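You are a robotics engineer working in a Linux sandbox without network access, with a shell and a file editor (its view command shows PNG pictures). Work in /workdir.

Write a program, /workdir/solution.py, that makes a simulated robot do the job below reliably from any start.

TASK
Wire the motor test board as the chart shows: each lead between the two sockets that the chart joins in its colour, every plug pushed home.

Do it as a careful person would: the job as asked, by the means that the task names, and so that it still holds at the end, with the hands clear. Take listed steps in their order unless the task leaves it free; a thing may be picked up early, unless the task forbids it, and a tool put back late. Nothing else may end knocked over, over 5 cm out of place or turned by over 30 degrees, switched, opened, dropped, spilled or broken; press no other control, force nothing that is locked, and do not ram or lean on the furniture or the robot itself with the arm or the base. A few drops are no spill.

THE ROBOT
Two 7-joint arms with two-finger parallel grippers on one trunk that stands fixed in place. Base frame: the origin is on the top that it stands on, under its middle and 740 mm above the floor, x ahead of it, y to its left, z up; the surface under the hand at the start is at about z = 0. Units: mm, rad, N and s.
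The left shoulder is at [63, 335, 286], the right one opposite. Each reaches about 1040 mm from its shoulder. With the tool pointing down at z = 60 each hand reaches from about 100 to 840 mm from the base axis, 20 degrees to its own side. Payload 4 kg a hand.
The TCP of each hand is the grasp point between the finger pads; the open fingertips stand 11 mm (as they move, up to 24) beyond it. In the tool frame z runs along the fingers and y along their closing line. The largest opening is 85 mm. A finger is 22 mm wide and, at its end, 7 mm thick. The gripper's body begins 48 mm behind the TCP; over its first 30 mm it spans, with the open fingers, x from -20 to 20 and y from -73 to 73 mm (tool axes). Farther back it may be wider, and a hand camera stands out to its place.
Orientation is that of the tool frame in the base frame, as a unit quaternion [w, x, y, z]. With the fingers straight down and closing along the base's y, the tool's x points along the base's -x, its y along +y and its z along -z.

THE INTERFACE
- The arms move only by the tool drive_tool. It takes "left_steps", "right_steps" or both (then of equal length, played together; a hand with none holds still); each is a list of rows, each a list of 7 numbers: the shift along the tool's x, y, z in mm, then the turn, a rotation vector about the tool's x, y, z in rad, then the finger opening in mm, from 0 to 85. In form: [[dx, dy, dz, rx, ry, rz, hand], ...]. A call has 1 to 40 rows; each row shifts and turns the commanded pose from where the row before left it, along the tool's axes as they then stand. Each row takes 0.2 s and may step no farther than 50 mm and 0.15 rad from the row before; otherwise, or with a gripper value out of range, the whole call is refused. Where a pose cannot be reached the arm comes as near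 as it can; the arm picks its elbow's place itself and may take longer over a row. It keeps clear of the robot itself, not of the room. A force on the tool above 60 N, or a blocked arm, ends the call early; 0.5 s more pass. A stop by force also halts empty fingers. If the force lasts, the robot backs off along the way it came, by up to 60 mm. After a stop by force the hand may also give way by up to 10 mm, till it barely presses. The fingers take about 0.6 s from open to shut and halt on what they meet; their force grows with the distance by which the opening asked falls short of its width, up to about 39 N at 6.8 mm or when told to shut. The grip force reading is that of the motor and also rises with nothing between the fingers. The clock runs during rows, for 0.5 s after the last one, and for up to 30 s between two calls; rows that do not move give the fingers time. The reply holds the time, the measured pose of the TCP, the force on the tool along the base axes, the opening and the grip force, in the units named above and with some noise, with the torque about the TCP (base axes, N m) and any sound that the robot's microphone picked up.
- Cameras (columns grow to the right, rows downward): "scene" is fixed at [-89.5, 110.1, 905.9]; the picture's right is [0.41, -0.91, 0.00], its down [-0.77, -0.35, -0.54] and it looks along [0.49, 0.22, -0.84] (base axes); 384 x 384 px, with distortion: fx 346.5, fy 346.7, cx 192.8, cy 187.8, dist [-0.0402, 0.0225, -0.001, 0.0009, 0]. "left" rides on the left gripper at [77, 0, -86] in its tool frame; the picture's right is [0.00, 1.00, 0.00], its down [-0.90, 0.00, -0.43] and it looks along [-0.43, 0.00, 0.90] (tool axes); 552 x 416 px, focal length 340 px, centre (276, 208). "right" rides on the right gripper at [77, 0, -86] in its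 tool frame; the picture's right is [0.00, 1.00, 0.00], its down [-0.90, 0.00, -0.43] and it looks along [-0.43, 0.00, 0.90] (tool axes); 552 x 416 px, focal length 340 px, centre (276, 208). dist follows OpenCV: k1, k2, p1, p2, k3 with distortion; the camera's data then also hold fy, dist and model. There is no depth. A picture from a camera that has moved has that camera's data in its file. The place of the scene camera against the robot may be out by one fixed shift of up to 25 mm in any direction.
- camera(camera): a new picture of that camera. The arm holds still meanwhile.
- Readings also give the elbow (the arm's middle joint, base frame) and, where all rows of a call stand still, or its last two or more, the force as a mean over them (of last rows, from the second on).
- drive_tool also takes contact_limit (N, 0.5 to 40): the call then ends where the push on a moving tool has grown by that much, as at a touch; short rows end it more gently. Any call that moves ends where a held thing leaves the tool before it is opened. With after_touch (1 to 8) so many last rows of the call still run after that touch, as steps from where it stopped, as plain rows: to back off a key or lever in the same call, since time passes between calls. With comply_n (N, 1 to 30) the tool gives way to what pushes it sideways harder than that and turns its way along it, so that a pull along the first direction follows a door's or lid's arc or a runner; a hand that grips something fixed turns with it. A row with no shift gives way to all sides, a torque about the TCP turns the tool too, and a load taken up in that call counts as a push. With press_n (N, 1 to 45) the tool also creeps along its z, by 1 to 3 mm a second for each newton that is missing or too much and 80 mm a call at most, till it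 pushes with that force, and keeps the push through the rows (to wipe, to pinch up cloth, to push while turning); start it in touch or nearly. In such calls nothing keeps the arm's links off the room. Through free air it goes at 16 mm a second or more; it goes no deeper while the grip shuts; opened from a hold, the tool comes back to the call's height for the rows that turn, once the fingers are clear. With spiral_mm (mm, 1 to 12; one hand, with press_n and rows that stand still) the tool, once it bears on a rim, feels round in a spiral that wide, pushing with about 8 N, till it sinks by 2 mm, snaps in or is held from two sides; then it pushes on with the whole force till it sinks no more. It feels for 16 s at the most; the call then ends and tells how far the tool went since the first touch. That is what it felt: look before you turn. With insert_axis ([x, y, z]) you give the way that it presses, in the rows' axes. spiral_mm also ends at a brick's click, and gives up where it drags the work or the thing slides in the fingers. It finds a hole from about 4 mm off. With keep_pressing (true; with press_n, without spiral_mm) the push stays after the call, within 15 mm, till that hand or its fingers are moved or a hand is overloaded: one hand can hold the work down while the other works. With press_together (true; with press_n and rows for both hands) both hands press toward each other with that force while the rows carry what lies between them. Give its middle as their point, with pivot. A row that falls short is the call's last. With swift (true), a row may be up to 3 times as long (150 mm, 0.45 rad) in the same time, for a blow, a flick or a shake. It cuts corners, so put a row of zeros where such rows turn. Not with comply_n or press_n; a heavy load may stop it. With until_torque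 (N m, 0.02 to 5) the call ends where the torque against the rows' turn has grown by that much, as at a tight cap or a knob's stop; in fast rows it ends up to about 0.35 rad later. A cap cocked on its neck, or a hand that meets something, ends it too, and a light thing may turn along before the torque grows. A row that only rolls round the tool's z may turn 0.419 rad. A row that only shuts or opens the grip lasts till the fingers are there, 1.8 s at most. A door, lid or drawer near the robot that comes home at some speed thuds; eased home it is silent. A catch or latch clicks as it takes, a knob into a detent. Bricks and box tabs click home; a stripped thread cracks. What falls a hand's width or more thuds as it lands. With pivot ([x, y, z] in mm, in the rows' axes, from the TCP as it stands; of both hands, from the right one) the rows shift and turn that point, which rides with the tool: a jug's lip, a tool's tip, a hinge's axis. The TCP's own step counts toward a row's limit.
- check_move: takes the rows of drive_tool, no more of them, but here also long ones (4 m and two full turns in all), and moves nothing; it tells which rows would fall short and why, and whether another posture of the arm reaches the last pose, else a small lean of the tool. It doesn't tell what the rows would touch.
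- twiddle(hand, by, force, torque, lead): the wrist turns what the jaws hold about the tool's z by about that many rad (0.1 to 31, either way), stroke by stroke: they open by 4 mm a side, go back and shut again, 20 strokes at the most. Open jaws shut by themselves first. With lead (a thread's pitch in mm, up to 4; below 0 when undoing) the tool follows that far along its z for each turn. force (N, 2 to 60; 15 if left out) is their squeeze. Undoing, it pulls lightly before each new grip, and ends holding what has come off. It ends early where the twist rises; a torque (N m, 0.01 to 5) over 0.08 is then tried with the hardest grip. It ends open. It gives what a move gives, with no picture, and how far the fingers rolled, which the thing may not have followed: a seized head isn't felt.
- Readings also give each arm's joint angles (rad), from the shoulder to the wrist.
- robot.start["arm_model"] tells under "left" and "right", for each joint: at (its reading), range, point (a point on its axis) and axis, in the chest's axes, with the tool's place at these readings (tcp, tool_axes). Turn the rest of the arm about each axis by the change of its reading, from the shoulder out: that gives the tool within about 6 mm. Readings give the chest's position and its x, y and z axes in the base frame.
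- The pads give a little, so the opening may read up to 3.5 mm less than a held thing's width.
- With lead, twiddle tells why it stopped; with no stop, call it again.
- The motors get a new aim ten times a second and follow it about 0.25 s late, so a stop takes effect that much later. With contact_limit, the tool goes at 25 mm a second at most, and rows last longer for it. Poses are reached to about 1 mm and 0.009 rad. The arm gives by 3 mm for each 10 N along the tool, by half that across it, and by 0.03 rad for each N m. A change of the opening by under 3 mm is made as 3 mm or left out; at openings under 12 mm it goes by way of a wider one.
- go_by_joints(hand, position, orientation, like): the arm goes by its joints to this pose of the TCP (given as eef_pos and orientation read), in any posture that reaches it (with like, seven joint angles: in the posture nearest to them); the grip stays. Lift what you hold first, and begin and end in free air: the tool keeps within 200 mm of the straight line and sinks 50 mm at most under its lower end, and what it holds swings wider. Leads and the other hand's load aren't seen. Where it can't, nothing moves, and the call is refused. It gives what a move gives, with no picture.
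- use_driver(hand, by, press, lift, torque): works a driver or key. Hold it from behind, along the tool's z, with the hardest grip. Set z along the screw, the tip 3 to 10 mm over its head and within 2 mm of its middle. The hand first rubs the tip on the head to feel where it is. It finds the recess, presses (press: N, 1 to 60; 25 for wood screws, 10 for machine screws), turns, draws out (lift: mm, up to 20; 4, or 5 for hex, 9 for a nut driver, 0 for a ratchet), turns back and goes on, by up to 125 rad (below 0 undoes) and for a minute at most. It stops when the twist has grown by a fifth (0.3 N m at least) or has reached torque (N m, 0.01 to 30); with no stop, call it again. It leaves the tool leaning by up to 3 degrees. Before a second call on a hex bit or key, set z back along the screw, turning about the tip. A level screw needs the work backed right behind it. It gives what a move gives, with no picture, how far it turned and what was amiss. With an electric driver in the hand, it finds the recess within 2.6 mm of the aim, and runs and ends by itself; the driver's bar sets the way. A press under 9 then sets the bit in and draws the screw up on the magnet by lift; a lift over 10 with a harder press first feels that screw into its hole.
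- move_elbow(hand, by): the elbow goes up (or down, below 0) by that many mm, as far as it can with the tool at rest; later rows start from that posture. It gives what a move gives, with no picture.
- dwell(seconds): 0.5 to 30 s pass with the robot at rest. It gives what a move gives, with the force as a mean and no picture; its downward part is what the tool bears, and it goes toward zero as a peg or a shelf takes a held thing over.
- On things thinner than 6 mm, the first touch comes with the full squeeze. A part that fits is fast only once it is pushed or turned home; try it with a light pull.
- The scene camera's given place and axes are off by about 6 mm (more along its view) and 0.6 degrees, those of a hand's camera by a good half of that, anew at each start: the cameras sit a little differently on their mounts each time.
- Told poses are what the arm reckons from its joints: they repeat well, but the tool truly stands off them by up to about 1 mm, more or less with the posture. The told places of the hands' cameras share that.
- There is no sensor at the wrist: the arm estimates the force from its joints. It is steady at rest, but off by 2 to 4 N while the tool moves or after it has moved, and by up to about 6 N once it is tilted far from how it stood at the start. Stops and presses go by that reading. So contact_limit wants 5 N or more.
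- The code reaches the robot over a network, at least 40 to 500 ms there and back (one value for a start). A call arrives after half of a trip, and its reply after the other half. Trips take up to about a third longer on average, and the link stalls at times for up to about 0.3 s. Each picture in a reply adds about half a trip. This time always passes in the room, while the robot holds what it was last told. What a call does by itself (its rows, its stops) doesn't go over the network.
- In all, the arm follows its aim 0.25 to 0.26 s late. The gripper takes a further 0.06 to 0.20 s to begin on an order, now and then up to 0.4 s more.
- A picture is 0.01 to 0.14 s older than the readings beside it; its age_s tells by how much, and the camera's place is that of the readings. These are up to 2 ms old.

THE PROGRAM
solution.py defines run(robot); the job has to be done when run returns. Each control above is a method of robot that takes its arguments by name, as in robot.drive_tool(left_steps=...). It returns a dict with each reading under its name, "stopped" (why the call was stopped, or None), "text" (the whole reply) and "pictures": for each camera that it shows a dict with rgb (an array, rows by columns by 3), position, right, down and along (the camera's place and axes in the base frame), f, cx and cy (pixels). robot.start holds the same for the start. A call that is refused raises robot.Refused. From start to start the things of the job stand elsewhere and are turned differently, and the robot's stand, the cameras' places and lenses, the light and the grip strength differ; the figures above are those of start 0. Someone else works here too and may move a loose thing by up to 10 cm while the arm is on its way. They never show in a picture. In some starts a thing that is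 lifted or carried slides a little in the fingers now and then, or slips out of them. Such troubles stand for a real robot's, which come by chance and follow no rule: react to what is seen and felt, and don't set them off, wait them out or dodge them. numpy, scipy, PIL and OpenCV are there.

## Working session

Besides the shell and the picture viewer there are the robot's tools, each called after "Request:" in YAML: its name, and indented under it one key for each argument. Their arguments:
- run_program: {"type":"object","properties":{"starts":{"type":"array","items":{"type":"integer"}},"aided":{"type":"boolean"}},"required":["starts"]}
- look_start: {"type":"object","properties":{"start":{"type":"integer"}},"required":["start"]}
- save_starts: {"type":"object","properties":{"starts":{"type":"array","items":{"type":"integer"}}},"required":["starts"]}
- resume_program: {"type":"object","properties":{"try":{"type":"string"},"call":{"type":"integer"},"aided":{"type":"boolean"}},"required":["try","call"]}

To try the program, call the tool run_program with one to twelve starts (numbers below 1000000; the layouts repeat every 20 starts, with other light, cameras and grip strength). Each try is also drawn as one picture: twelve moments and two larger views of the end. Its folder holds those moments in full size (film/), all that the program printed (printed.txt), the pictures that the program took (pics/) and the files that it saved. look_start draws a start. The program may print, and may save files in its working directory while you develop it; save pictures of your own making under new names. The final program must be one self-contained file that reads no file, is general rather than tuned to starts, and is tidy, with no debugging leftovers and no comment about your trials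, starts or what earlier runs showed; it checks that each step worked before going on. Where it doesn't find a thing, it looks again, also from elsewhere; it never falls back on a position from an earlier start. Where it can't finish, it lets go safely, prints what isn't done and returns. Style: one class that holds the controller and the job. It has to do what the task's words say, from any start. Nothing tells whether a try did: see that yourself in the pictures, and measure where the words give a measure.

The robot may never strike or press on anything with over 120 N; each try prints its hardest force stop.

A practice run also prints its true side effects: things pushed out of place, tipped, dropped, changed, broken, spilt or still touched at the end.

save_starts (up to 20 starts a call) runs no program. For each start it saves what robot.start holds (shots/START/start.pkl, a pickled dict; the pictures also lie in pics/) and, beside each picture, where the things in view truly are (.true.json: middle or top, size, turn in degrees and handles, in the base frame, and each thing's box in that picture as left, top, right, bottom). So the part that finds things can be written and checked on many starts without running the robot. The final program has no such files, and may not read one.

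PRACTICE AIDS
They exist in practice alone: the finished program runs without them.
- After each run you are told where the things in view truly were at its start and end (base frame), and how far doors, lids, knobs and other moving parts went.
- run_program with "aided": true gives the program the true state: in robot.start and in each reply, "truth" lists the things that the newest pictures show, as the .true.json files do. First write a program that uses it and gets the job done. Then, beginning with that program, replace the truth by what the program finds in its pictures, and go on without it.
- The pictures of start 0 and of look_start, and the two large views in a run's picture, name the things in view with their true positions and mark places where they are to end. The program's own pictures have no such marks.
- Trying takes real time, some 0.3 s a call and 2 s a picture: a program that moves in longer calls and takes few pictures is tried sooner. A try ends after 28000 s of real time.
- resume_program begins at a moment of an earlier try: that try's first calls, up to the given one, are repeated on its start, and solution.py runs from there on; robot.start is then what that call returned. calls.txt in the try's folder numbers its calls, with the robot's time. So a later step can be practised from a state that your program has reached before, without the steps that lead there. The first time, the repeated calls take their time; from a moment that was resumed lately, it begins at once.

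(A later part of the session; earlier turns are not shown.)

```bash
cd /workdir/dev; cat src/20_board.py src/25_plug.py
```

```text
def dark_spots(view, plane, low, high):
    """Where dark discs of a socket's size lie in a plane (a pose), between two of its corners."""
    step = 1.5
    flat = np.stack(np.meshgrid(*(np.arange(a, b, step) for a, b in zip(low, high))), -1)
    pixels = project(view, flat @ plane[:3, :2].T + plane[:3, 3])
    level = np.log(sample(view.rgb.min(2), pixels) + 10)
    steps = []
    for way in heading(around(12))[:, 1::-1] / step:
        inner, outer = (np.roll(level, np.round(-way * r).astype(int), (0, 1)) for r in (5.5, 11.0))
        steps.append(outer - inner)
    score = ndimage.uniform_filter(np.sort(steps, 0)[2:6].mean(0), 2) * in_picture(view, pixels, 6)
    peaks = (score == ndimage.maximum_filter(score, 11)) & (score > 0.35)
    return flat[peaks][np.argsort(-score[peaks])[:30]]


def socket_spots(view):
    return dark_spots(view, posed(np.eye(3), UP * BOARD_TOP), (-50, -550), (900, 750))


def match_board(spots):
    """The board's (x, y, yaw) that explains most spots, and how many it explains."""
    best, found = 0, None
    model, seen = SOCKET_XY @ [1, 1j], spots @ [1, 1j]
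    for a, b in itertools.combinations(seen, 2):
        if abs(b - a) < 60:
            continue
        spans = model[None] - model[:, None]
        for i, j in zip(*np.nonzero(np.abs(np.abs(spans) - abs(b - a)) < 2 + 0.03 * abs(b - a))):
            turn = (b - a) / spans[i, j]
            gaps = np.abs((a + (model - model[i]) * turn)[:, None] - seen)
            hit = gaps.min(1) < 4
            if hit.sum() > best:
                own, other = model[hit], seen[gaps.argmin(1)[hit]]
                yaw = np.angle(np.vdot(own - own.mean(), other - other.mean()))
                middle = other.mean() - own.mean() * np.exp(1j * yaw)
                best, found = hit.sum(), np.array([middle.real, middle.imag, yaw])
    return found, best


def socket_pixel(view, near):
    """The pixel of the middle of the socket near this point, from its rim; None if unclear."""
    grey = view.rgb.mean(2)
    ways = heading(around(32))
    terms = np.column_stack([ways[:, :2], np.ones(32)])
    middle = np.array(near, float)
    for span in (4.0, 2.5, 2.0):
        radii = SOCKET_RADIUS + np.linspace(-span, span, 25)
        pixels = project(view, middle + ways[:, None] * radii[:, None])
        if not in_picture(view, pixels).all():
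            return None
        profile = sample(grey, pixels)
        rise = np.maximum(np.diff(profile), 0) ** 2
        rim = rise @ (radii[1:] + radii[:-1]) / 2 / (rise.sum(1) + 1e-6)
        good = profile[:, -1] > 1.3 * profile[:, 2]
        for _ in range(3):
            if good.sum() < 18:
                return None
            fit = np.linalg.lstsq(terms[good], rim[good], rcond=None)[0]
            miss = np.abs(rim - terms @ fit)
            good &= miss < max(0.3, 2.5 * np.median(miss[good]))
        middle[:2] += fit[:2]
    if good.sum() < 20 or miss[good].mean() > 0.3 or abs(fit[2] - SOCKET_RADIUS) > 0.8:
        return None
    return project(view, middle)


def on_board(board, points):
    """Points of the board's frame in the base frame."""
    return np.asarray(points, float) @ yawed(board[2]).T + [board[0], board[1], 0]


def to_board(board, points):
    return (np.asarray(points, float) - [board[0], board[1], 0]) @ yawed(board[2])


def socket_places(board):
    return on_board(board, np.column_stack([SOCKET_XY, np.full(len(SOCKET_XY), BOARD_TOP)]))


def fit_board(views, board):
    """The board's place and each hand camera's mounting error, from the sockets in these views."""
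    def unpack(x):
        return x[:3] / [1, 1, 1000], {"left": x[3:9], "right": x[9:15]}

    def misses(x):
        board, errors = unpack(x)
        arm_shifts, view_shifts = dict(zip(HANDS, x[15:21].reshape(2, 3))), x[21:].reshape(-1, 3)
        gaps = [project(corrected(view, errors[view.hand]), socket_places(board)[seen] + arm_shifts[view.hand] + shift)
                - pixels for (view, seen, pixels), shift in zip(sightings, view_shifts)]
        return np.concatenate([np.concatenate(gaps).ravel() / 0.15, x[3:15] / np.tile([5, 5, 5, 9, 9, 9], 2),
                               x[15:21] / 0.6, x[21:] / 0.25])

    sightings = []
    for view in views:
        own, count = match_board(socket_spots(view))
        if count < 6 or length(own[:2] - board[:2]) > 25:
            continue
        pixels = [socket_pixel(view, place) for place in socket_places(own)]
        seen = [i for i, pixel in enumerate(pixels) if pixel is not None]
        if len(seen) >= 4:
            sightings.append((view, seen, np.array([pixels[i] for i in seen])))
    if any(sum(view.hand == hand for view, _, _ in sightings) < 2 for hand in HANDS):
        raise Trouble("the board's sockets are not seen clearly enough")
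    start = np.concatenate([board * [1, 1, 1000], np.zeros(18 + 3 * len(sightings))])
    return unpack(least_squares(misses, start, loss="soft_l1").x)


def socket_face(view, points, beside):
    """Whether points look like the dark grey face of a socket, judged against points on the board beside them."""
    rgb = sample(view.rgb / view.white, project(view, points))
    board = sample(view.rgb / view.white, project(view, beside)).mean(-1)
    return (board > 1.6 * rgb.mean(-1)) & (np.ptp(rgb, axis=-1) < 0.3 * rgb.max(-1) + 3)


def board_shift(view, board):
    """How far the nearer sockets in a view stand off their reckoned places, by what shows of their rims."""
    places = socket_places(board)
    distances = length(places - view.position)
    places, ways = np.broadcast_arrays(places[distances < distances.min() + 90, None], heading(around(24)))
    rims, shift = places + SOCKET_RADIUS * ways, np.zeros(3)
    across = unit(project(view, rims + np.cross(UP, ways)) - project(view, rims))[..., ::-1] * [1, -1]
    for span in (3, 2, 1.5):
        offsets = np.linspace(-span, span, 21)
        pixels = project(view, (rims + shift)[..., None, :] + ways[..., None, :] * offsets[:, None])
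        rise = np.maximum(np.diff(sample(view.rgb.mean(2), pixels)), 0) ** 2
        out = rise @ (offsets[1:] + offsets[:-1]) / 2 / (rise.sum(-1) + 1e-6)
        seen = project(view, rims + shift + ways * out[..., None])
        good = in_picture(view, pixels).all(-1) & socket_face(view, rims + shift - 1.2 * ways, rims + shift + span * ways)
        shift = least_squares(
            lambda x: np.append(dot(project(view, rims + x[:3] + ways * x[3]) - seen, across)[good] / 0.5, x / [0.8, 0.8, 0.8, 0.3]),
            np.append(shift, 0), loss="soft_l1").x[:3]
    return shift


def aligned(view, board):
    """The view, with its camera put where it sees the sockets at their reckoned places."""
    return SimpleNamespace(**{**vars(view), "position": view.position - board_shift(view, board)})


def board_mask(view, board):
    """The pixels that show the board, against whose cream only a plug's pure white top stands out."""
    corners = on_board(board, list(itertools.product(*BOARD_BOXES[0].T)))
    outline = cv2.convexHull(np.clip(project(view, corners), -9999, 9999).astype(np.int32))
    return cv2.dilate(cv2.fillConvexPoly(np.zeros(view.rgb.shape[:2], np.uint8), outline, 1), np.ones((5, 5))) > 0


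def board_white(views, board):
    """How white looks in these views of the board, scaled to a green of 1."""
    x, y = combinations(np.arange(-110, 20, 6), np.arange(-120, 121, 6))
    face = on_board(board, np.column_stack([x, y, np.full(len(x), BOARD_TOP)]))
    colours = np.concatenate([sample(view.rgb, project(view, face)) for view in views])
    colours = colours[colours[:, 1] > 0.7 * np.percentile(colours[:, 1], 70)]
    if np.mean(colours.max(1) < 245) > 0.1:
        colours = colours[colours.max(1) < 245]
    return np.median(colours / colours[:, 1:2], 0) / CREAM


def chart_pairs(view, board):
    """The two sockets that the chart joins in each colour; None if it cannot be read."""
    for lean, scale in itertools.product((0.35, 0.15, 0.55), (1.22, 1.28, 1.16, 1.34, 1.1, 1.04)):
        rise = yawed(board[2]) @ [np.sin(lean), 0, np.cos(lean)]
        plane = posed(frame(np.cross(rise, heading(board[2] + np.pi / 2)), rise), on_board(board, [300, 0, 150]))
        spots = dark_spots(view, plane, (-150, -230), (150, 230))
        layout, count = match_board(spots / scale)
        if count < 10 or abs(layout[2]) > 0.3:
            continue
        gaps = length(socket_places(layout)[:, None, :2] - spots / scale)
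        seen = gaps.min(1) < 6
        pixels = project(view, spots[gaps.argmin(1)[seen]] @ plane[:3, :2].T + plane[:3, 3])
        warp = cv2.findHomography(SOCKET_XY[seen], pixels)[0]
        rings = SOCKET_XY[:, None, None] + np.multiply.outer([3.0, 11.0], heading(around(16))[:, :2])
        colours = sample(view.rgb, cv2.perspectiveTransform(rings.reshape(1, -1, 2), warp).reshape(rings.shape))
        dots = 160 * np.median(colours[:, 0], 1) / (np.percentile(colours[:, 1], 65, 1) + 1)
        likes = np.array([likeness(dots, colour) for colour in COLOURS])
        pairs = {colour: [name for name, best, like in zip(SOCKETS, likes.argmax(0), likes.max(0))
                          if best == index and like > 0.3] for index, colour in enumerate(COLOURS)}
        if all(len(pair) == 2 for pair in pairs.values()):
            return pairs
    return None


# Places (along a plug's pin, across it) on its body and collar, and beside the one with the given number.
ON_PLUG = np.array([*itertools.product((-10, -3.5, 3.5, 10), (-3, 3)), (-18, 0)])
BY_PLUG = np.array([*itertools.product((-10, -3.5, 3.5, 10), (-11.5, 11.5)), (-22, -8), (-22, 8), (21, -4.5), (21, 4.5), (21, 0)])
BY_WHICH = [*range(8), 0, 1, 6, 7, 6]


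def plug_scores(views, colour, middles, pins):
    """How well plugs with these middles and pin directions match each view; nan outside it.
    A plug has its lead's colour, is even along its length and stands out from all round it."""
    scores = []
    for view in views:
        across = unit(np.cross(pins, middles - view.position))
        middle = project(view, middles)
        steps = np.stack([project(view, middles + way) - middle for way in (pins, across)], 1)
        on, by = (middle[:, None] + pattern @ steps for pattern in (ON_PLUG, BY_PLUG))
        inside, outside = (sample(shaded(view), pixels) for pixels in (on, by))
        uneven = length(inside[:, 2:8] - inside[:, :6]).mean(1, keepdims=True)
        contrast = length(inside[:, BY_WHICH] - outside)
        contrast = contrast / (contrast + 2 * uneven + 0.6)
        own, others = (sample(coloured(view, colour), pixels) for pixels in (on, by))
        contrast *= 1 - (0.15 if "white" in colour else 0.6) * others
        if colour != "white":
            contrast = np.maximum(contrast, 0.85 * (own[:, BY_WHICH] - others))
        score = (contrast.mean(1) + contrast[:, :8].min(1) / 3 + contrast[:, 10:].min(1) / 3) * own.mean(1) / 1.4
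        scores.append(np.where(in_sight(view, middles), score, np.nan))
    return np.array(scores)


def in_sight(view, points):
    """Whether points lie in the picture, and not where the open fingers show in it."""
    pixels = project(view, points)
    aside, below = np.abs(pixels[..., 0] - view.centre[0]), pixels[..., 1] - view.centre[1]
    return in_picture(view, pixels, 10) & ((below < 45) | (aside < 100))


def agreed(scores):
    """The views' mean score, lowered by their worst one and where few of them see the place."""
    count = np.isfinite(scores).sum(0)
    worst = np.nan_to_num(scores, nan=1.0).min(0)
    return (np.nansum(scores, 0) + worst * (count > 0)) / (count + 1 + 0.3 * (count < len(scores)))


def find_plugs(views, colour, places, pins, most=2, least=0.3):
    """The best plugs of a colour among these places and pin directions, as (score, middle, pin)."""
    hits = agreed(np.array([np.where(in_sight(view, places), sample(coloured(view, colour), project(view, places)), np.nan)
                            for view in views]))
    places = places[hits > 0.25]
    for some, kept in ((pins[::3], 2500), (pins, 0)):
        if not len(places):
            return []
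        scores = np.array([agreed(plug_scores(views, colour, places, np.broadcast_to(pin, places.shape))) for pin in some])
        if kept:
            places = places[np.argsort(-scores.max(0))[:kept]]
    pins, scores = pins[scores.argmax(0)], scores.max(0)
    found = []
    while len(found) < most and scores.max() > least:
        best = scores.argmax()
        found.append((scores[best], places[best], pins[best]))
        scores[length(places - places[best]) < 26] = 0
    return found


def plug_outline(eye):
    """Points on the edges of a plug as seen from eye (in its frame): place, way outwards, and
    whether the plug's colour ends there."""
    points, ways, ends = [], [], []
    for along, (a, b) in enumerate(((1, 2), (0, 2), (0, 1))):
        for signs in itertools.product((-1, 1), repeat=2):
            corner = np.zeros(3)
            corner[[a, b]] = signs * (BODY_HALF[[a, b]] - BEVEL)
            facing = signs * unit(eye - corner)[[a, b]]
            inner = facing.min() > 0.3
            if facing.max() > 0 and (inner or facing.min() < 0):
                way = unit(np.cross(np.eye(3)[along], eye - corner))
                way *= np.sign(way @ corner)
                edge = corner + 0.75 * BEVEL * (unit(np.sign(corner)) if inner else way)
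                for share in np.linspace(-0.75, 0.75, 7 if along == 2 else 4):
                    points.append(edge + np.eye(3)[along] * BODY_HALF[along] * share)
                    ways.append(way)
                    ends.append(not inner)
    across = unit(np.cross(UP, eye))
    onward = np.cross(unit(eye), across)
    for along, way in [*itertools.product((21, 23, 25), (across, -across))] + [(PIN_TIP - PIN_RADIUS, onward)] * 2:
        points.append(UP * along + way * PIN_RADIUS)
        ways.append(way)
        ends.append(False)
    for along, way in itertools.product((-19.5, -21), (across, -across)):
        points.append(UP * along + way * COLLAR_RADIUS)
        ways.append(way)
        ends.append(False)
    return np.array(points), np.array(ways), np.array(ends)


def plug_edges(view, colour, plug, reach):
    """The outline's points, their image normals, the edges found near them and how clear those are."""
    points, ways, ends = plug_outline((view.position - plug[:3, 3]) @ plug[:3, :3])
    pixels = project(view, placed(plug, points))
    normals = project(view, placed(plug, points + ways)) - pixels
    scale, normals = length(normals).mean(), unit(normals)
    offsets = np.arange(-16, 16.1, 0.5)
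    lines = pixels[:, None] + normals[:, None] * offsets[:, None]
    shades = sample(cv2.GaussianBlur(view.rgb, (0, 0), 0.6), lines)
    own = sample(coloured(view, colour), lines)
    change = length(np.roll(shades, 1, 1) - np.roll(shades, -1, 1))
    border = np.where(ends[:, None], 0.1 + np.maximum(np.roll(own, 4, 1) - np.roll(own, -4, 1), 0), 0.5)
    window = np.where(ends, reach, min(reach, 1.0))[:, None] * scale + 0.5
    strength = (change / np.sqrt(4 * shades.mean(-1) + 40) * border
                * np.exp(-(offsets / window) ** 2 / 2) * (np.abs(offsets) < 14))
    shift = offsets[strength.argmax(1)]
    for _ in range(3):
        near = change ** 2 * np.exp(-(offsets - shift[:, None]) ** 2 / 2) + 1e-9
        shift = near @ offsets / near.sum(1)
    clear = np.tanh(strength.max(1) / 0.5) * np.where(ends, 1.0, 0.5) * in_picture(view, pixels, 4)
    return points, normals, pixels + normals * shift[:, None], clear


def fit_plug(views, colour, plug, leeway, expected=None):
    """Fit a plug's pose to its edges in the views. It is held to the expected pose (else the
    first) by leeway: mm along and rad about that pose's own axes. Gives the pose and its support."""
    expected = plug if expected is None else expected
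    back = np.linalg.inv(expected) @ plug
    state = np.concatenate([back[:3, 3], turn_of(back[:3, :3])])
    nudges = np.vstack([np.zeros(6), np.eye(6) * 1e-3])
    for reach in (2.5, 2.0, 1.4, 1.0, 0.7, 0.7):
        poses = expected @ posed(turned((state + nudges)[:, 3:]), (state + nudges)[:, :3])
        edges = [plug_edges(view, colour, poses[0], reach) for view in views]
        misses = np.concatenate([dot(project(view, placed(poses, points)) - found, normals)
                                 for view, (points, normals, found, _) in zip(views, edges)], 1)
        clear = np.concatenate([edge[3] for edge in edges])
        slopes, step = (misses[1:] - misses[0]).T / 1e-3, np.zeros(6)
        for _ in range(3):
            weights = clear / (1 + ((misses[0] + slopes @ step) / reach) ** 2)
            step = -np.linalg.solve((slopes.T * weights) @ slopes + np.diag(np.power(leeway, -2.0)),
                                    (slopes.T * weights) @ misses[0] + state * np.power(leeway, -2.0))
        state += step
    support = weights.sum() / sum(len(edge[3]) for edge in edges)
    return expected @ posed(turned(state[3:]), state[:3]), support


def lying_plugs(views, colour, board, low, high):
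    """The plugs of a colour that lie between two corners (board frame), on the table or the board."""
    x, y, z = combinations(np.arange(low[0], high[0], 2.5), np.arange(low[1], high[1], 2.5), [8.0, BOARD_TOP + 8])
    places = np.column_stack([x, y, z])
    raised = np.all(np.abs(places[:, :2]) < BOARD_HALF + 3, 1)
    free = box_gaps(places, np.concatenate([BOARD_BOXES[1:], BENCH_BOXES[1:]])) > 2
    places = on_board(board, places[free & (raised == (z > BOARD_TOP))])
    if colour == "white":
        colour = "lying white"
        for view in views:
            view.maps[colour] = np.where(board_mask(view, board), coloured(view, "pure white"), coloured(view, "white"))
    plugs = []
    for score, middle, pin in find_plugs(views, colour, places, heading(around(32)), most=5, least=0.45):
        seeing = [view for view in views if in_sight(view, middle)]
        plug, support = fit_plug(seeing, colour, posed(frame(pin, UP), middle - 2 * UP), [2, 4, 4, 0.3, 0.04, 0.03])
        plugs.append(SimpleNamespace(pose=plug, merit=score + support + 0.4 * cable_behind(seeing, colour, plug)))
    return [plug for plug in plugs if plug.merit > 1.2]


def cable_behind(views, colour, plug):
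    """How clearly (0 to 1) the views show a cable leaving the back of a plug."""
    bends = np.array([0, *(np.multiply.outer([0.15, 0.3], np.exp(1j * around(8)))).ravel()])
    along = np.arange(4, 25, 4)
    sideways = np.outer(bends, along)
    points = placed(plug, np.stack([sideways.real, sideways.imag, 0 * sideways.real - 22 - along], -1))
    scores = []
    for view in views:
        across = 4.5 * unit(np.cross(plug[:3, 2], plug[:3, 3] - view.position))
        middle, *flanks = (sample(shaded(view), project(view, points + side * across)) for side in (0, -1, 1))
        contrast = np.minimum(*(length(middle - flank) for flank in flanks))
        scores.append(np.tanh(contrast) * sample(coloured(view, colour), project(view, points)))
    return np.mean(scores, (0, 2)).max()


def hanging_plug(views, colour, centre):
    """The pose of the plug that hangs near this place; None if none is seen."""
    span = np.arange(-84, 85, 4)
    places = centre + np.column_stack(combinations(span, span, np.arange(-52, 61, 4)))
    tilt, way = combinations(np.radians([15, 30, 45]), around(10))
    pins = np.vstack([-UP, heading(way) * np.sin(tilt)[:, None] - UP * np.cos(tilt)[:, None]])
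    best, found = 1.15, None
    for score, middle, pin in find_plugs(views, colour, places, pins, most=4, least=0.45):
        for plug in posed(frame(pin, heading(np.radians([0, 30, 60]))), middle):
            plug, support = fit_plug(views, colour, plug, [5, 5, 5, 0.25, 0.25, 0.3])
            merit = score + 1.5 * support + cable_behind(views, colour, plug) / 2 - length(middle - centre) / 300
            if merit > best:
                best, found = merit, plug
    return found


def standing_plug(views, colour, socket, azimuths=np.radians(np.arange(0, 90, 6))):
    """Which way the plug in a socket faces, and how far it is from home."""
    heights, options = np.arange(-1, 16, 0.25), []
    for azimuth in azimuths:
        plugs = posed(frame(-UP, heading(azimuth)), socket + np.outer(BODY_HALF[2] + heights, UP))
        sides, levels = np.zeros((2, len(heights)))
        for view in (view for view in views if in_sight(view, socket + np.outer([0, 32], UP)).all()):
            points, ways, ends = plug_outline((view.position - plugs[0, :3, 3]) @ plugs[0, :3, :3])
            inner, outer, far = (project(view, placed(plugs, points + side * ways)) for side in (-0.8, 0.8, 1.8))
            steps = length(sample(shaded(view), inner) - sample(shaded(view), outer))
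            own, beyond = (sample(coloured(view, colour), pixels) for pixels in (inner, far))
            if colour == "white":
                weights = own * (1 - np.max([sample(coloured(view, other), pixels)
                                             for other in set(HUES) - {"brown"} for pixels in (inner, outer)], 0))
            else:
                weights = np.where(ends, np.maximum(own - beyond, 0) + 0.1, 0.3 * own)
            scores = weights * steps / (steps + 3) * (points[:, 2] <= BODY_HALF[2]) / len(points)
            sides += scores.sum(1)
            levels += scores @ (np.abs(ways[:, 2]) + 0.1) * (1 - heights / 60)
        options.append((levels.max() + sides[levels.argmax()], azimuth, heights[levels.argmax()]))
    return max(options)[1:]


def occupied(views, colour, socket):
    """How much more clearly (-1 to 1) the views show a plug of this colour on a socket than the socket's face."""
    ring, beside = socket + np.multiply.outer([5, 11], heading(around(12)))
    body = socket + np.outer(np.arange(6, 25, 3), UP)
    views = [view for view in views if in_sight(view, socket)]
    plug = sum(sample(coloured(view, colour), project(view, body)).mean() for view in views) / (len(views) + 1)
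    return plug - max([socket_face(view, ring, beside).mean() for view in views], default=0)


def cable_points(views, colours, board):
    """Places over the board where all views see a lead of one of these colours."""
    places = on_board(board, np.column_stack(combinations(np.arange(-130, 81, 2.5), np.arange(-150, 151, 2.5),
                                                          np.arange(BOARD_TOP + 2, 165, 2.5))))
    found = [np.zeros((0, 3))]
    for colour in colours:
        own = places
        for view in views:
            own = own[sample(coloured(view, colour), project(view, own)) > 0.4]
        found.append(own)
    return np.unique(np.round(np.concatenate(found) / 6), axis=0) * 6


def clutter(views, colour, plug):
    """The share of the ground on and beside a lying plug that other leads take up."""
    y, z = combinations(np.arange(-22, 23, 2), np.arange(-14, 15, 2))
    shares = [1.0]
    for view in (view for view in views if in_sight(view, plug[:3, 3])):
        pixels = project(view, placed(plug, np.column_stack([0 * y, y, z])))
        likes = {other: sample(coloured(view, other), pixels) for other in COLOURS}
        own, shades = likes.pop(colour), sample(shaded(view), pixels)
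        unlike = length(shades - np.median(shades[np.abs(y) > 10], 0)) > 1.5
        shares.append(np.mean(unlike & (own < 0.5) & (np.max(list(likes.values()), 0) > 0.5)))
    return min(shares)
```

```bash
cd /workdir/dev; cat src/30_arm.py; cat src/85_pick.py
```

```text
def posture(shoulder, poses):
    """The arm with its elbow up at these tool poses; ease is below 0 where it is cramped or short."""
    along = poses[..., :3, 2]
    wrist = poses[..., :3, 3] - WRIST * along
    reach, swing = length(wrist - shoulder), bearing(wrist - shoulder)
    span = np.clip(reach, 150, UPPER_ARM + FOREARM - 1)
    rise = (np.arcsin((wrist - shoulder)[..., 2] / reach)
            + np.arccos((UPPER_ARM ** 2 + span ** 2 - FOREARM ** 2) / (2 * UPPER_ARM * span)))
    upper = heading(swing) * np.cos(rise)[..., None] + UP * np.sin(rise)[..., None]
    elbow = shoulder + UPPER_ARM * upper
    fore = unit(wrist - elbow)
    hinge, bend, side = np.cross(UP, heading(swing)), unit(np.cross(fore, along)), -poses[..., :3, 1]
    twist = np.arctan2(dot(np.cross(hinge, bend), fore), dot(hinge, bend))
    flex = np.arccos(np.clip(dot(fore, along), -1, 1))
    roll = np.arctan2(dot(np.cross(bend, side), along), dot(bend, side))
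    joints = np.stack([-swing, np.pi / 2 - rise, 0 * rise, np.arccos(dot(upper, fore)), twist, flex, roll], -1)
    ease = np.min([(reach - 275) / 300, (722 - reach) / 300, flex - 0.3, 1.92 - flex,
                   2.97 - np.abs(roll), 2.3 - np.abs(twist)], 0)
    return SimpleNamespace(joints=joints, elbow=elbow, wrist=wrist, swing=swing, roll=roll, ease=ease)


def tool_poses(shoulder, joints):
    """The tool poses of an arm whose joints (a row for each pose) stand as posture gives them."""
    upper = Rotation.from_euler("ZY", joints[:, :2] * [-1, 1]).as_matrix()
    fore = upper @ turned(np.outer(joints[:, 3], [0, 1, 0]))
    tool = fore @ Rotation.from_euler("ZYZ", joints[:, 4:] + [0, 0, np.pi]).as_matrix()
    return posed(tool, shoulder + UPPER_ARM * upper[..., 2] + FOREARM * fore[..., 2] + WRIST * tool[..., 2])


def arm_balls(shoulder, poses):
    """Middles and radii of balls that fill the hand and its arm."""
    arm = posture(shoulder, poses)
    share = np.arange(6)[:, None] / 6
    links = [a[..., None, :] * (1 - share) + b[..., None, :] * share
             for a, b in ((arm.wrist, arm.elbow), (arm.elbow, shoulder))]
    return (np.concatenate([placed(poses, HAND_BALLS[:, :3])] + links, -2),
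            np.concatenate([HAND_BALLS[:, 3], np.full(12, 50.0)]))


def finger_points(opening):
    """Points on the outsides of the fingers, in the tool frame."""
    corners = FINGER_CORNERS + np.outer(np.interp(FINGER_CORNERS[:, 2], [-70, -30], [0.1, 0.5]), [0, opening, 0])
    return np.concatenate([corners * [x, y, 1] for x in (-1, 0, 1) for y in (-1, 1)])


def box_gaps(points, boxes):
    """Each point's distance from the nearest box; below 0 inside one."""
    beyond = np.maximum(boxes[:, 0] - points[..., None, :], points[..., None, :] - boxes[:, 1])
    return (length(np.maximum(beyond, 0)) + np.minimum(beyond.max(-1), 0)).min(-1)


def ball_gaps(one, other):
    gaps = length(one[0][..., :, None, :] - other[0][..., None, :, :])
    return (gaps - one[1][:, None] - other[1]).min((-1, -2))


def yaw_between(shoulder, start, goal):
    """The turn about the vertical from start to goal that keeps the last joint off its stop."""
    first, last = posture(shoulder, start), posture(shoulder, goal)
    rough = last.swing - last.roll - first.swing + first.roll
    return rough + wrap(azimuth_of(goal) - azimuth_of(start) - rough)


def yaw_tied(start, goal, pivots):
    """The turn about the vertical that keeps the back of the hand, and its cable, towards a pivot."""
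    first, last = bearing(start[..., :3, 3] - pivots[0]), bearing(goal[..., :3, 3] - pivots[1])
    return wrap(last - first) + wrap(azimuth_of(goal) - last) - wrap(azimuth_of(start) - first)


def between(start, goal, yaw, shares, pivots=None):
    """Poses on the way from start to goal: straight, or swung round a pivot (its first and last place)."""
    azimuth = azimuth_of(start)
    first, last = yawed(-azimuth) @ start[:3, :3], yawed(-azimuth - yaw) @ goal[:3, :3]
    axes = yawed(azimuth + yaw * shares) @ first @ turned(np.outer(shares, turn_of(first.T @ last)))
    a, b = start[:3, 3], goal[:3, 3]
    if pivots is None:
        return posed(axes, a + np.outer(shares, b - a))
    a, b = a - pivots[0], b - pivots[1]
    swing = wrap(bearing(b) - bearing(a))
    spokes = (yawed(swing * shares) @ (a + np.outer(shares, yawed(-swing) @ b - a))[..., None])[..., 0]
    return posed(axes, pivots[0] + np.outer(shares, pivots[1] - pivots[0]) + spokes)


def rows_along(poses, opening):
    """The rows of drive_tool that lead through these poses from the first on."""
    steps = np.linalg.inv(poses[:-1]) @ poses[1:]
    return np.column_stack([steps[:, :3, 3], turn_of(steps[:, :3, :3]), np.full(len(steps), opening)])


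def paced(path, step, gentle=False):
    """Each hand's poses of path(shares of the way), as close together as rows have to be."""
    count = 1
    while True:
        shares = np.linspace(0, 1, count + 1)
        ways = path((1 - np.cos(np.pi * shares)) / 2 if gentle else shares)
        rows = np.concatenate([rows_along(way, 0) for way in ways.values()])
        excess = max(length(rows[:, :3]).max() / step, length(rows[:, 3:6]).max() / 0.145)
        if excess <= 1:
            return ways
        count = max(count + 1, int(count * excess))


def joined(legs):
    """The hands' ways along these legs, one after the other."""
    return {hand: np.concatenate([legs[0][hand][:1]] + [leg[hand][1:] for leg in legs]) for hand in legs[0]}


def stacked(*groups):
    """One row of poses for each hand, from groups that hold one pose or several a hand."""
    return {hand: np.concatenate([np.reshape(group[hand], (-1, 4, 4)) for group in groups]) for hand in groups[0]}


def chosen(poses, which):
    return {hand: own[which] for hand, own in poses.items()}


def raised(poses, by):
    return {hand: shifted(own, np.multiply.outer(by, UP)) for hand, own in poses.items()}


def viewing_poses(target, distance, sight):
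    """Tool poses whose camera sees the target from about this direction, and how far off it each is."""
    off, way, roll = combinations(np.radians([0, 12, 24, 36, 48]), around(8), around(16))
    basis = frame(sight, np.array([0.6, 0.8, 0.0]))
    sights = (heading(way) * np.sin(off)[:, None] + UP * np.cos(off)[:, None]) @ basis.T
    axes = frame(sights, heading(roll) @ basis.T) @ frame(unit(CAMERA_AXES @ [0, -0.15, 1]), np.eye(3)[0]).T
    return posed(axes, target - distance * sights, CAMERA_AT), off


def station(centre, azimuth, turn, lean, out, up):
    side = azimuth + np.radians(turn)
    return posed(leaning(side, np.radians(lean)), centre + heading(side) * out + UP * up)


def abreast(centre, azimuth):
    """Both hands' poses across a place, with the left one towards azimuth."""
    return {hand: station(centre, azimuth + np.pi * (hand == "right"), *ABREAST) for hand in HANDS}


def lead_under(poses, hold):
    """Points along a lead that hangs from a hand at these poses, with its plug held like this."""
    tops = poses[..., :3, 3] - 55 * np.sign(hold[0, 2]) * poses[..., :3, 0]
    return tops[..., None, :] - np.outer(np.linspace(40, 235, 6), UP)


def backed(poses, by):
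    """These tool poses, drawn back along the fingers."""
    return shifted(poses, -by * poses[..., :3, 2])


def above(poses):
    """These poses, and those on the way up from them."""
    return np.array([shifted(poses, height * UP) for height in (0, 150, 260)])


def holding(slant, middle):
    """A plug's poses in the tool frame, with its pin slanted from the fingers towards the camera."""
    return posed(turned(np.multiply.outer(slant, [0, 1, 0])), middle)


def flat_holds():
    """The ways to hold a plug that lies flat, with the fingertips just off the ground, and what each costs.
    The hand may lean along the plug or across it; with its camera over the cable it can only lay the lead elsewhere."""
    along, across, flip = combinations(np.radians([0, -18, 15, -30]), np.radians([0, -12, 12]), [0, np.pi])
    axes = Rotation.from_euler("ZYX", np.column_stack([flip, np.pi / 2 + along, 0 * flip])).as_matrix() @ yawed(across)
    up, forward = axes[:, :, 0], 6 * np.sign(along) * np.cos(flip)
    clearance = np.where(along + across, 2.2, 4.0)
    depth = ((finger_points(22) @ up.T).min(0) + BODY_HALF[0] - clearance - forward * up[:, 0]) / up[:, 2]
    return posed(axes, np.column_stack([forward, 0 * depth, depth])), 3 * np.abs(along) + 12 * np.abs(across) + 3 * flip


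def slant_of(hold):
    return np.arctan2(hold[0, 2], hold[2, 2])


def insertable(hold):
    """Whether a plug held like this sits firmly and can go home before the fingers meet the board."""
    across, _, along = (FINGERTIP - hold[:3, 3]) @ hold[:3, :3]
    return abs(slant_of(hold) - SLANT) < 0.28 and 2 < along < BODY_HALF[2] - 1.2 and 2 < across < 17


def snagging(cables, tips):
    """How far pins with their tips at these places reach below the cables beside them."""
    near = length(tips[..., None, :2] - cables[:, :2]) < 13
    return np.max(near * (cables[:, 2] + 5 - tips[..., None, 2]), -1, initial=0)


def crushing(cables, poses):
    """How far a hand that comes down to these poses presses the cables down, as a cost."""
    beside = cables[:, None] - placed(poses, HAND_BALLS[:8, :3])[..., None, :, :]
    under = length(beside[..., :2]) < HAND_BALLS[:8, 3]
    depths = np.max(under * (beside[..., 2] + HAND_BALLS[:8, 3] / 2), -1, initial=0)
    return np.tanh(depths.sum(-1) / 2500) * 2


def crowded(gaps, need, want):
    """A cost for clearances: 0 from the wanted one on, 100 or more below the needed one."""
    return np.maximum(1 - gaps / want, 0) + 100 * ((gaps < need) + np.maximum(need - gaps, 0) / want)

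    # Picking a lead up

    def best_pick(self, plugs, views, hands):
        """The best of the ways to take one of these lying plugs from above: cost, hand, tool pose and plug."""
        holds, hold_costs = flat_holds()
        options = [(40, None, None, None)]
        for plug, hand in itertools.product(plugs, hands):
            middle = plug.pose[:3, 3]
            poses = posed(frame(plug.pose[:3, 2] * [1, 1, 0], UP), middle) @ np.linalg.inv(holds)
            floor = BOARD_TOP if middle[2] > BOARD_TOP else 0
            costs = (self.awkward(hand, poses, 22, 1, 20, floor) + self.awkward(hand, shifted(poses, 45 * UP), 30, 3, 10)
                     + self.awkward(hand, shifted(poses, 150 * UP), 85, 3) + hold_costs
                     + 40 * clutter(views, self.colour, plug.pose) + 30 * max(1.6 - plug.merit, 0)
                     + 3 * sum(np.sum(length(poses[:, :3, 3] - place) < [[4], [30]], 0) for place in self.shunned))
            pose = poses[costs.argmin()]
            options.append((costs.min() + self.resting_pose(OTHER[hand], *above(pose))[0] / 3, hand, pose, plug.pose))
        return min(options, key=lambda option: option[0])

    def plug_near(self, views, place, reach):
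        """The lying plug of the lead in work that these views show near a place."""
        middle = to_board(self.board, place)[:2]
        plugs = lying_plugs(views, self.colour, self.board, middle - reach, middle + reach)
        if not plugs:
            raise Trouble(f"the {self.colour} plug is not where it was seen")
        return max(plugs, key=lambda plug: plug.merit - length(plug.pose[:3, 3] - place) / 400)

    def survey(self):
        """Find the best way to take the lead in work: in the latest views of the table, else in new ones."""
        for spots in ((), *SURVEYS):
            if spots:
                self.overview = [self.look(on_board(self.board, [x, y, 0]), 420) for x, y in spots]
            if self.overview:
                plugs = lying_plugs(self.overview, self.colour, self.board, (-380, -520), (330, 520))
                _, hand, pose, plug = self.best_pick(plugs, self.overview, HANDS)
                if hand:
                    return hand, pose, plug
        raise Trouble(f"no {self.colour} plug is seen within reach")

    def pick(self):
        """Take the lead by a plug from above, and lift it till it hangs."""
        hand, pose, plug = self.survey()
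        try:
            plug = self.pinch(hand, pose, plug)
        except Trouble:
            self.shunned.append(pose[:3, 3])
            raise
        self.lift(hand, plug)

    def pinch(self, hand, pose, plug):
        """Come down on a lying plug, looking again on the way, and grip it; gives its pose."""
        self.rest(OTHER[hand], *above(pose))
        for height, opening, reach in ((150, 85.0, 110), (45, 30.0, 20)):
            self.opening[hand] = opening
            self.travel(hand, shifted(pose, UP * height))
            views = [self.picture(hand)]
            _, _, pose, plug = self.best_pick([self.plug_near(views, plug[:3, 3], reach)], views, [hand])
            if pose is None:
                raise Trouble(f"the {self.colour} plug cannot be reached")
        self.opening[hand] = 22.0
        self.move(hand, shifted(pose, UP * 20), step=8)
        blocked = self.drive(self.ways({hand: pose}, step=4), contact_limit=9)
        if not blocked or self.pose(hand)[2, 3] < pose[2, 3] + 2:
            self.grip(hand, 0)
        if not 10 < self.width(hand) < 14:
            self.grip(hand, 22)
            raise Trouble(f"the fingers missed the {self.colour} plug")
        self.held[hand] = np.linalg.inv(pose) @ plug
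        return plug

    def lift(self, hand, plug):
        """Lift a plug, if possible towards its lead's middle, till the lead hangs."""
        self.move(hand, shifted(self.pose(hand), 60 * UP), step=25, gentle=True)
        back, height, turn = combinations([100, 50, 0, -50], [290, 260], [0, -0.5, 0.5])
        tops = posed(leaning(azimuth_of(self.pose(hand)) + turn), plug[:3, 3] - np.outer(back, plug[:3, 2]) + np.outer(height, UP))
        options = [self.ways({hand: top}, step=25, gentle=True) for top in tops]
        costs = [self.awkward(hand, ways[hand][3:], 12).max() for ways in options] - (back + height) / 100 + np.abs(turn)
        if costs.min() < 90:
            self.follow(options[costs.argmin()])

    def lay_down(self, hand):
        """Lay the lead that hangs from the hand on the table, where its plug can be taken again with ease."""
        x, y, way = combinations(np.arange(-200, 201, 40), [-300, -250, -200, 200, 250, 300], [0, np.pi])
        plugs = posed(frame(heading(self.board[2] + way), UP), on_board(self.board, np.column_stack([x, y, 0 * x + 6])))
        holds, _ = flat_holds()
        lows = shifted(plugs, 24 * UP) @ np.linalg.inv(holds[int(self.held[hand][0, 2] < 0)])
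        highs = shifted(lows, 230 * UP - 170 * plugs[:, :3, 2])
        retakes = plugs @ np.linalg.inv(holds[0])
        costs = (self.awkward(hand, lows, 30) + self.awkward(hand, highs, 30) + self.awkward(hand, shifted(lows, 100 * UP), 30)
                 + np.min([self.awkward(taker, retakes, 22, 1, 60, 0) + self.awkward(taker, shifted(retakes, 150 * UP), 85)
                           for taker in HANDS], 0) + length(highs[:, :3, 3] - self.pose(hand)[:3, 3]) / 400)
        if self.overview:
            costs += [20 * clutter(self.overview, self.colour, plug) for plug in plugs]
        self.rest(OTHER[hand], highs[costs.argmin()], lows[costs.argmin()])
        self.travel(hand, highs[costs.argmin()])
        self.move(hand, lows[costs.argmin()], step=15)

    # Passing it between the hands

    def hanging_places(self, taker):
        """For each side from which this hand may come, the roomiest place for it to watch and take a hanging plug."""
        x, y, z, azimuth = combinations(np.arange(-200, 201, 40), np.arange(-360, 361, 40), [130, 170, 210], around(24))
        centres = on_board(self.board, np.column_stack([x, y, z]))
        ground = to_board(self.board, centres - np.multiply.outer([0, 1.3, 2], heading(azimuth) * z[:, None]))
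        gaps = box_gaps(ground * [1, 1, 0], np.concatenate([BOARD_BOXES, BENCH_BOXES[1:]]))
        costs = np.hypot(x, y) / 500 + crowded(gaps, -np.inf, 70).sum(0) / 2 + 100 * ((gaps[0] < 70) & (z < 200))

        def poses(hand, stand):
            return station(centres[costs < 100], azimuth[costs < 100] + np.pi * (hand != taker), *stand)

        holder, takes, holds = OTHER[taker], (*REACH_IN, *WATCH, LET_GO, ABREAST), (HOLD_FLAT, HOLD_UPRIGHT, ABREAST)
        for hand, stand in [*itertools.product([taker], takes), *itertools.product([holder], holds), (taker, HOLD_UPRIGHT), (holder, LET_GO)]:
            costs[costs < 100] += self.awkward(hand, poses(hand, stand), 85, 15, 50)
        for pair in [*itertools.product(takes[:-1], [HOLD_UPRIGHT]), (ABREAST, ABREAST)]:
            costs[costs < 100] += crowded(self.apart({taker: poses(taker, pair[0]), holder: poses(holder, pair[1])}), 5, 30)
        best = costs.reshape(-1, 24).argmin(0) * 24 + np.arange(24)
        return SimpleNamespace(centres=centres[best], azimuths=azimuth[best], costs=costs[best],
                               abreast=abreast(centres[best], azimuth[best] + np.pi * (taker == "right")))

    def stand(self, hand, stand, taker):
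        centre, azimuth = self.plan.hang[taker]
        return station(centre, azimuth + np.pi * (hand != taker), *stand)

    def stands(self, stand, taker):
        return {hand: self.stand(hand, stand, taker) for hand in HANDS}

    def watch(self, hand):
        """Look at the hanging plug from two sides in turn till it is still; gives its pose and the last views."""
        views, last = [], None
        for stand in WATCH * 7:
            self.travel(hand, self.stand(hand, stand, hand))
            views = [*views[-1:], self.picture(hand)]
            plug = hanging_plug(views, self.colour, self.plan.hang[hand][0]) if len(views) == 2 else None
            if plug is not None and last is not None and length(plug[:3, 3] - last[:3, 3]) < 2:
                return plug, views
            last = plug
        raise Trouble(f"no {self.colour} plug is seen to hang still")

    def reach_for(self, hand, plug, bulge):
        """The best tool pose for taking a hanging plug pin down, whose cable bulges this far towards the hand."""
        turn, slant, roll = combinations(np.radians(np.arange(-60, 61, 5)), SLANT + np.radians([0, 2, 4, 6, 8]),
                                         np.radians([0, -14, 14]))
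        azimuth = self.plan.hang[hand][1]
        faces = posed(frame(plug[:3, 2], heading(azimuth + turn)), plug[:3, 3])
        poses = faces @ posed(turned(np.outer(roll, [1, 0, 0])), 0) @ np.linalg.inv(holding(slant, GRIP_POINT))
        askew = np.abs(wrap(4 * bearing(faces[:, :3, 0] @ plug[:3, :3]))) / 4
        cable = plug[:3, 3] + bulge * heading(azimuth) + np.outer(np.arange(90, 140, 4), UP)
        brushing = np.maximum(2 - box_gaps(placed(np.linalg.inv(poses), cable), HAND_BACK).min(1), 0)
        gaps = self.apart({hand: poses, OTHER[hand]: self.pose(OTHER[hand])})
        costs = (self.awkward(hand, poses, 85) + self.awkward(hand, backed(poses, 30), 85) + crowded(gaps, 5, 20)
                 + 8 * askew ** 2 + np.abs(turn) + 7 * (slant - SLANT) + 5 * np.abs(roll) + brushing / 3)
        if costs.min() >= 100:
            raise Trouble(f"the hanging {self.colour} plug cannot be reached")
        return poses[costs.argmin()]

    def close_in(self, hand, bulge):
        """Bring the open fingers round the hanging plug without pushing it away; gives its pose."""
        for extra in (0, 8, 16):
            plug, views = self.watch(hand)
            self.move(hand, backed(self.reach_for(hand, plug, bulge + extra), 30), step=25)
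            plug, _ = fit_plug([*views, self.picture(hand)], self.colour, plug, [3, 3, 3, 0.15, 0.15, 0.2])
            self.move(hand, self.reach_for(hand, plug, bulge + extra), step=10)
            seen, _ = fit_plug([self.picture(hand)], self.colour, plug, [3, 3, 3, 0.03, 0.03, 0.1])
            if length(seen[:3, 3] - plug[:3, 3]) < 6:
                return seen
        raise Trouble(f"the hanging {self.colour} plug swings away")

    def take(self, hand):
        """Take the plug that hangs from the other hand, pin down."""
        holder = OTHER[hand]
        self.opening[hand] = 85.0
        flat = slant_of(self.held[holder]) > 1
        self.travel(holder, self.stand(holder, HOLD_FLAT if flat else HOLD_UPRIGHT, hand))
        plug = self.close_in(hand, 0 if flat else 10)
        self.grip(hand, 0)
        if not 10 < self.width(hand) < 13.5:
            self.grip(hand, 85)
            raise Trouble(f"the fingers missed the hanging {self.colour} plug")
        hold = np.linalg.inv(self.pose(hand)) @ plug
        self.held[hand] = holding(slant_of(hold), hold[:3, 3] * [1, 0, 1])
        self.check_hold(hand, self.picture(hand))
        self.follow(self.ways(self.stands(ABREAST, hand), step=25))

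    def check_hold(self, hand, view):
        """See how the plug sits in the fingers now."""
        expected = self.pose(hand) @ self.held[hand]
        plug, _ = fit_plug([view], self.colour, expected, [2, 0.7, 2, 0.02, 0.03, 0.02])
        self.held[hand] = np.linalg.inv(self.pose(hand)) @ plug

    def hand_over(self, hand):
        """Let this hand's plug go, so that it hangs from the other hand."""
        taker = hand if self.winding(self.stands(ABREAST, hand))[1] == self.winding(self.poses())[1] else OTHER[hand]
        self.carry(self.stands(ABREAST, taker))
        self.follow(self.ways({hand: self.stand(hand, LET_GO, taker),
                               OTHER[hand]: self.stand(OTHER[hand], HOLD_UPRIGHT, taker)}, step=25))
        self.grip(hand, 85)
        self.move(hand, backed(self.pose(hand), 50), step=15)
```

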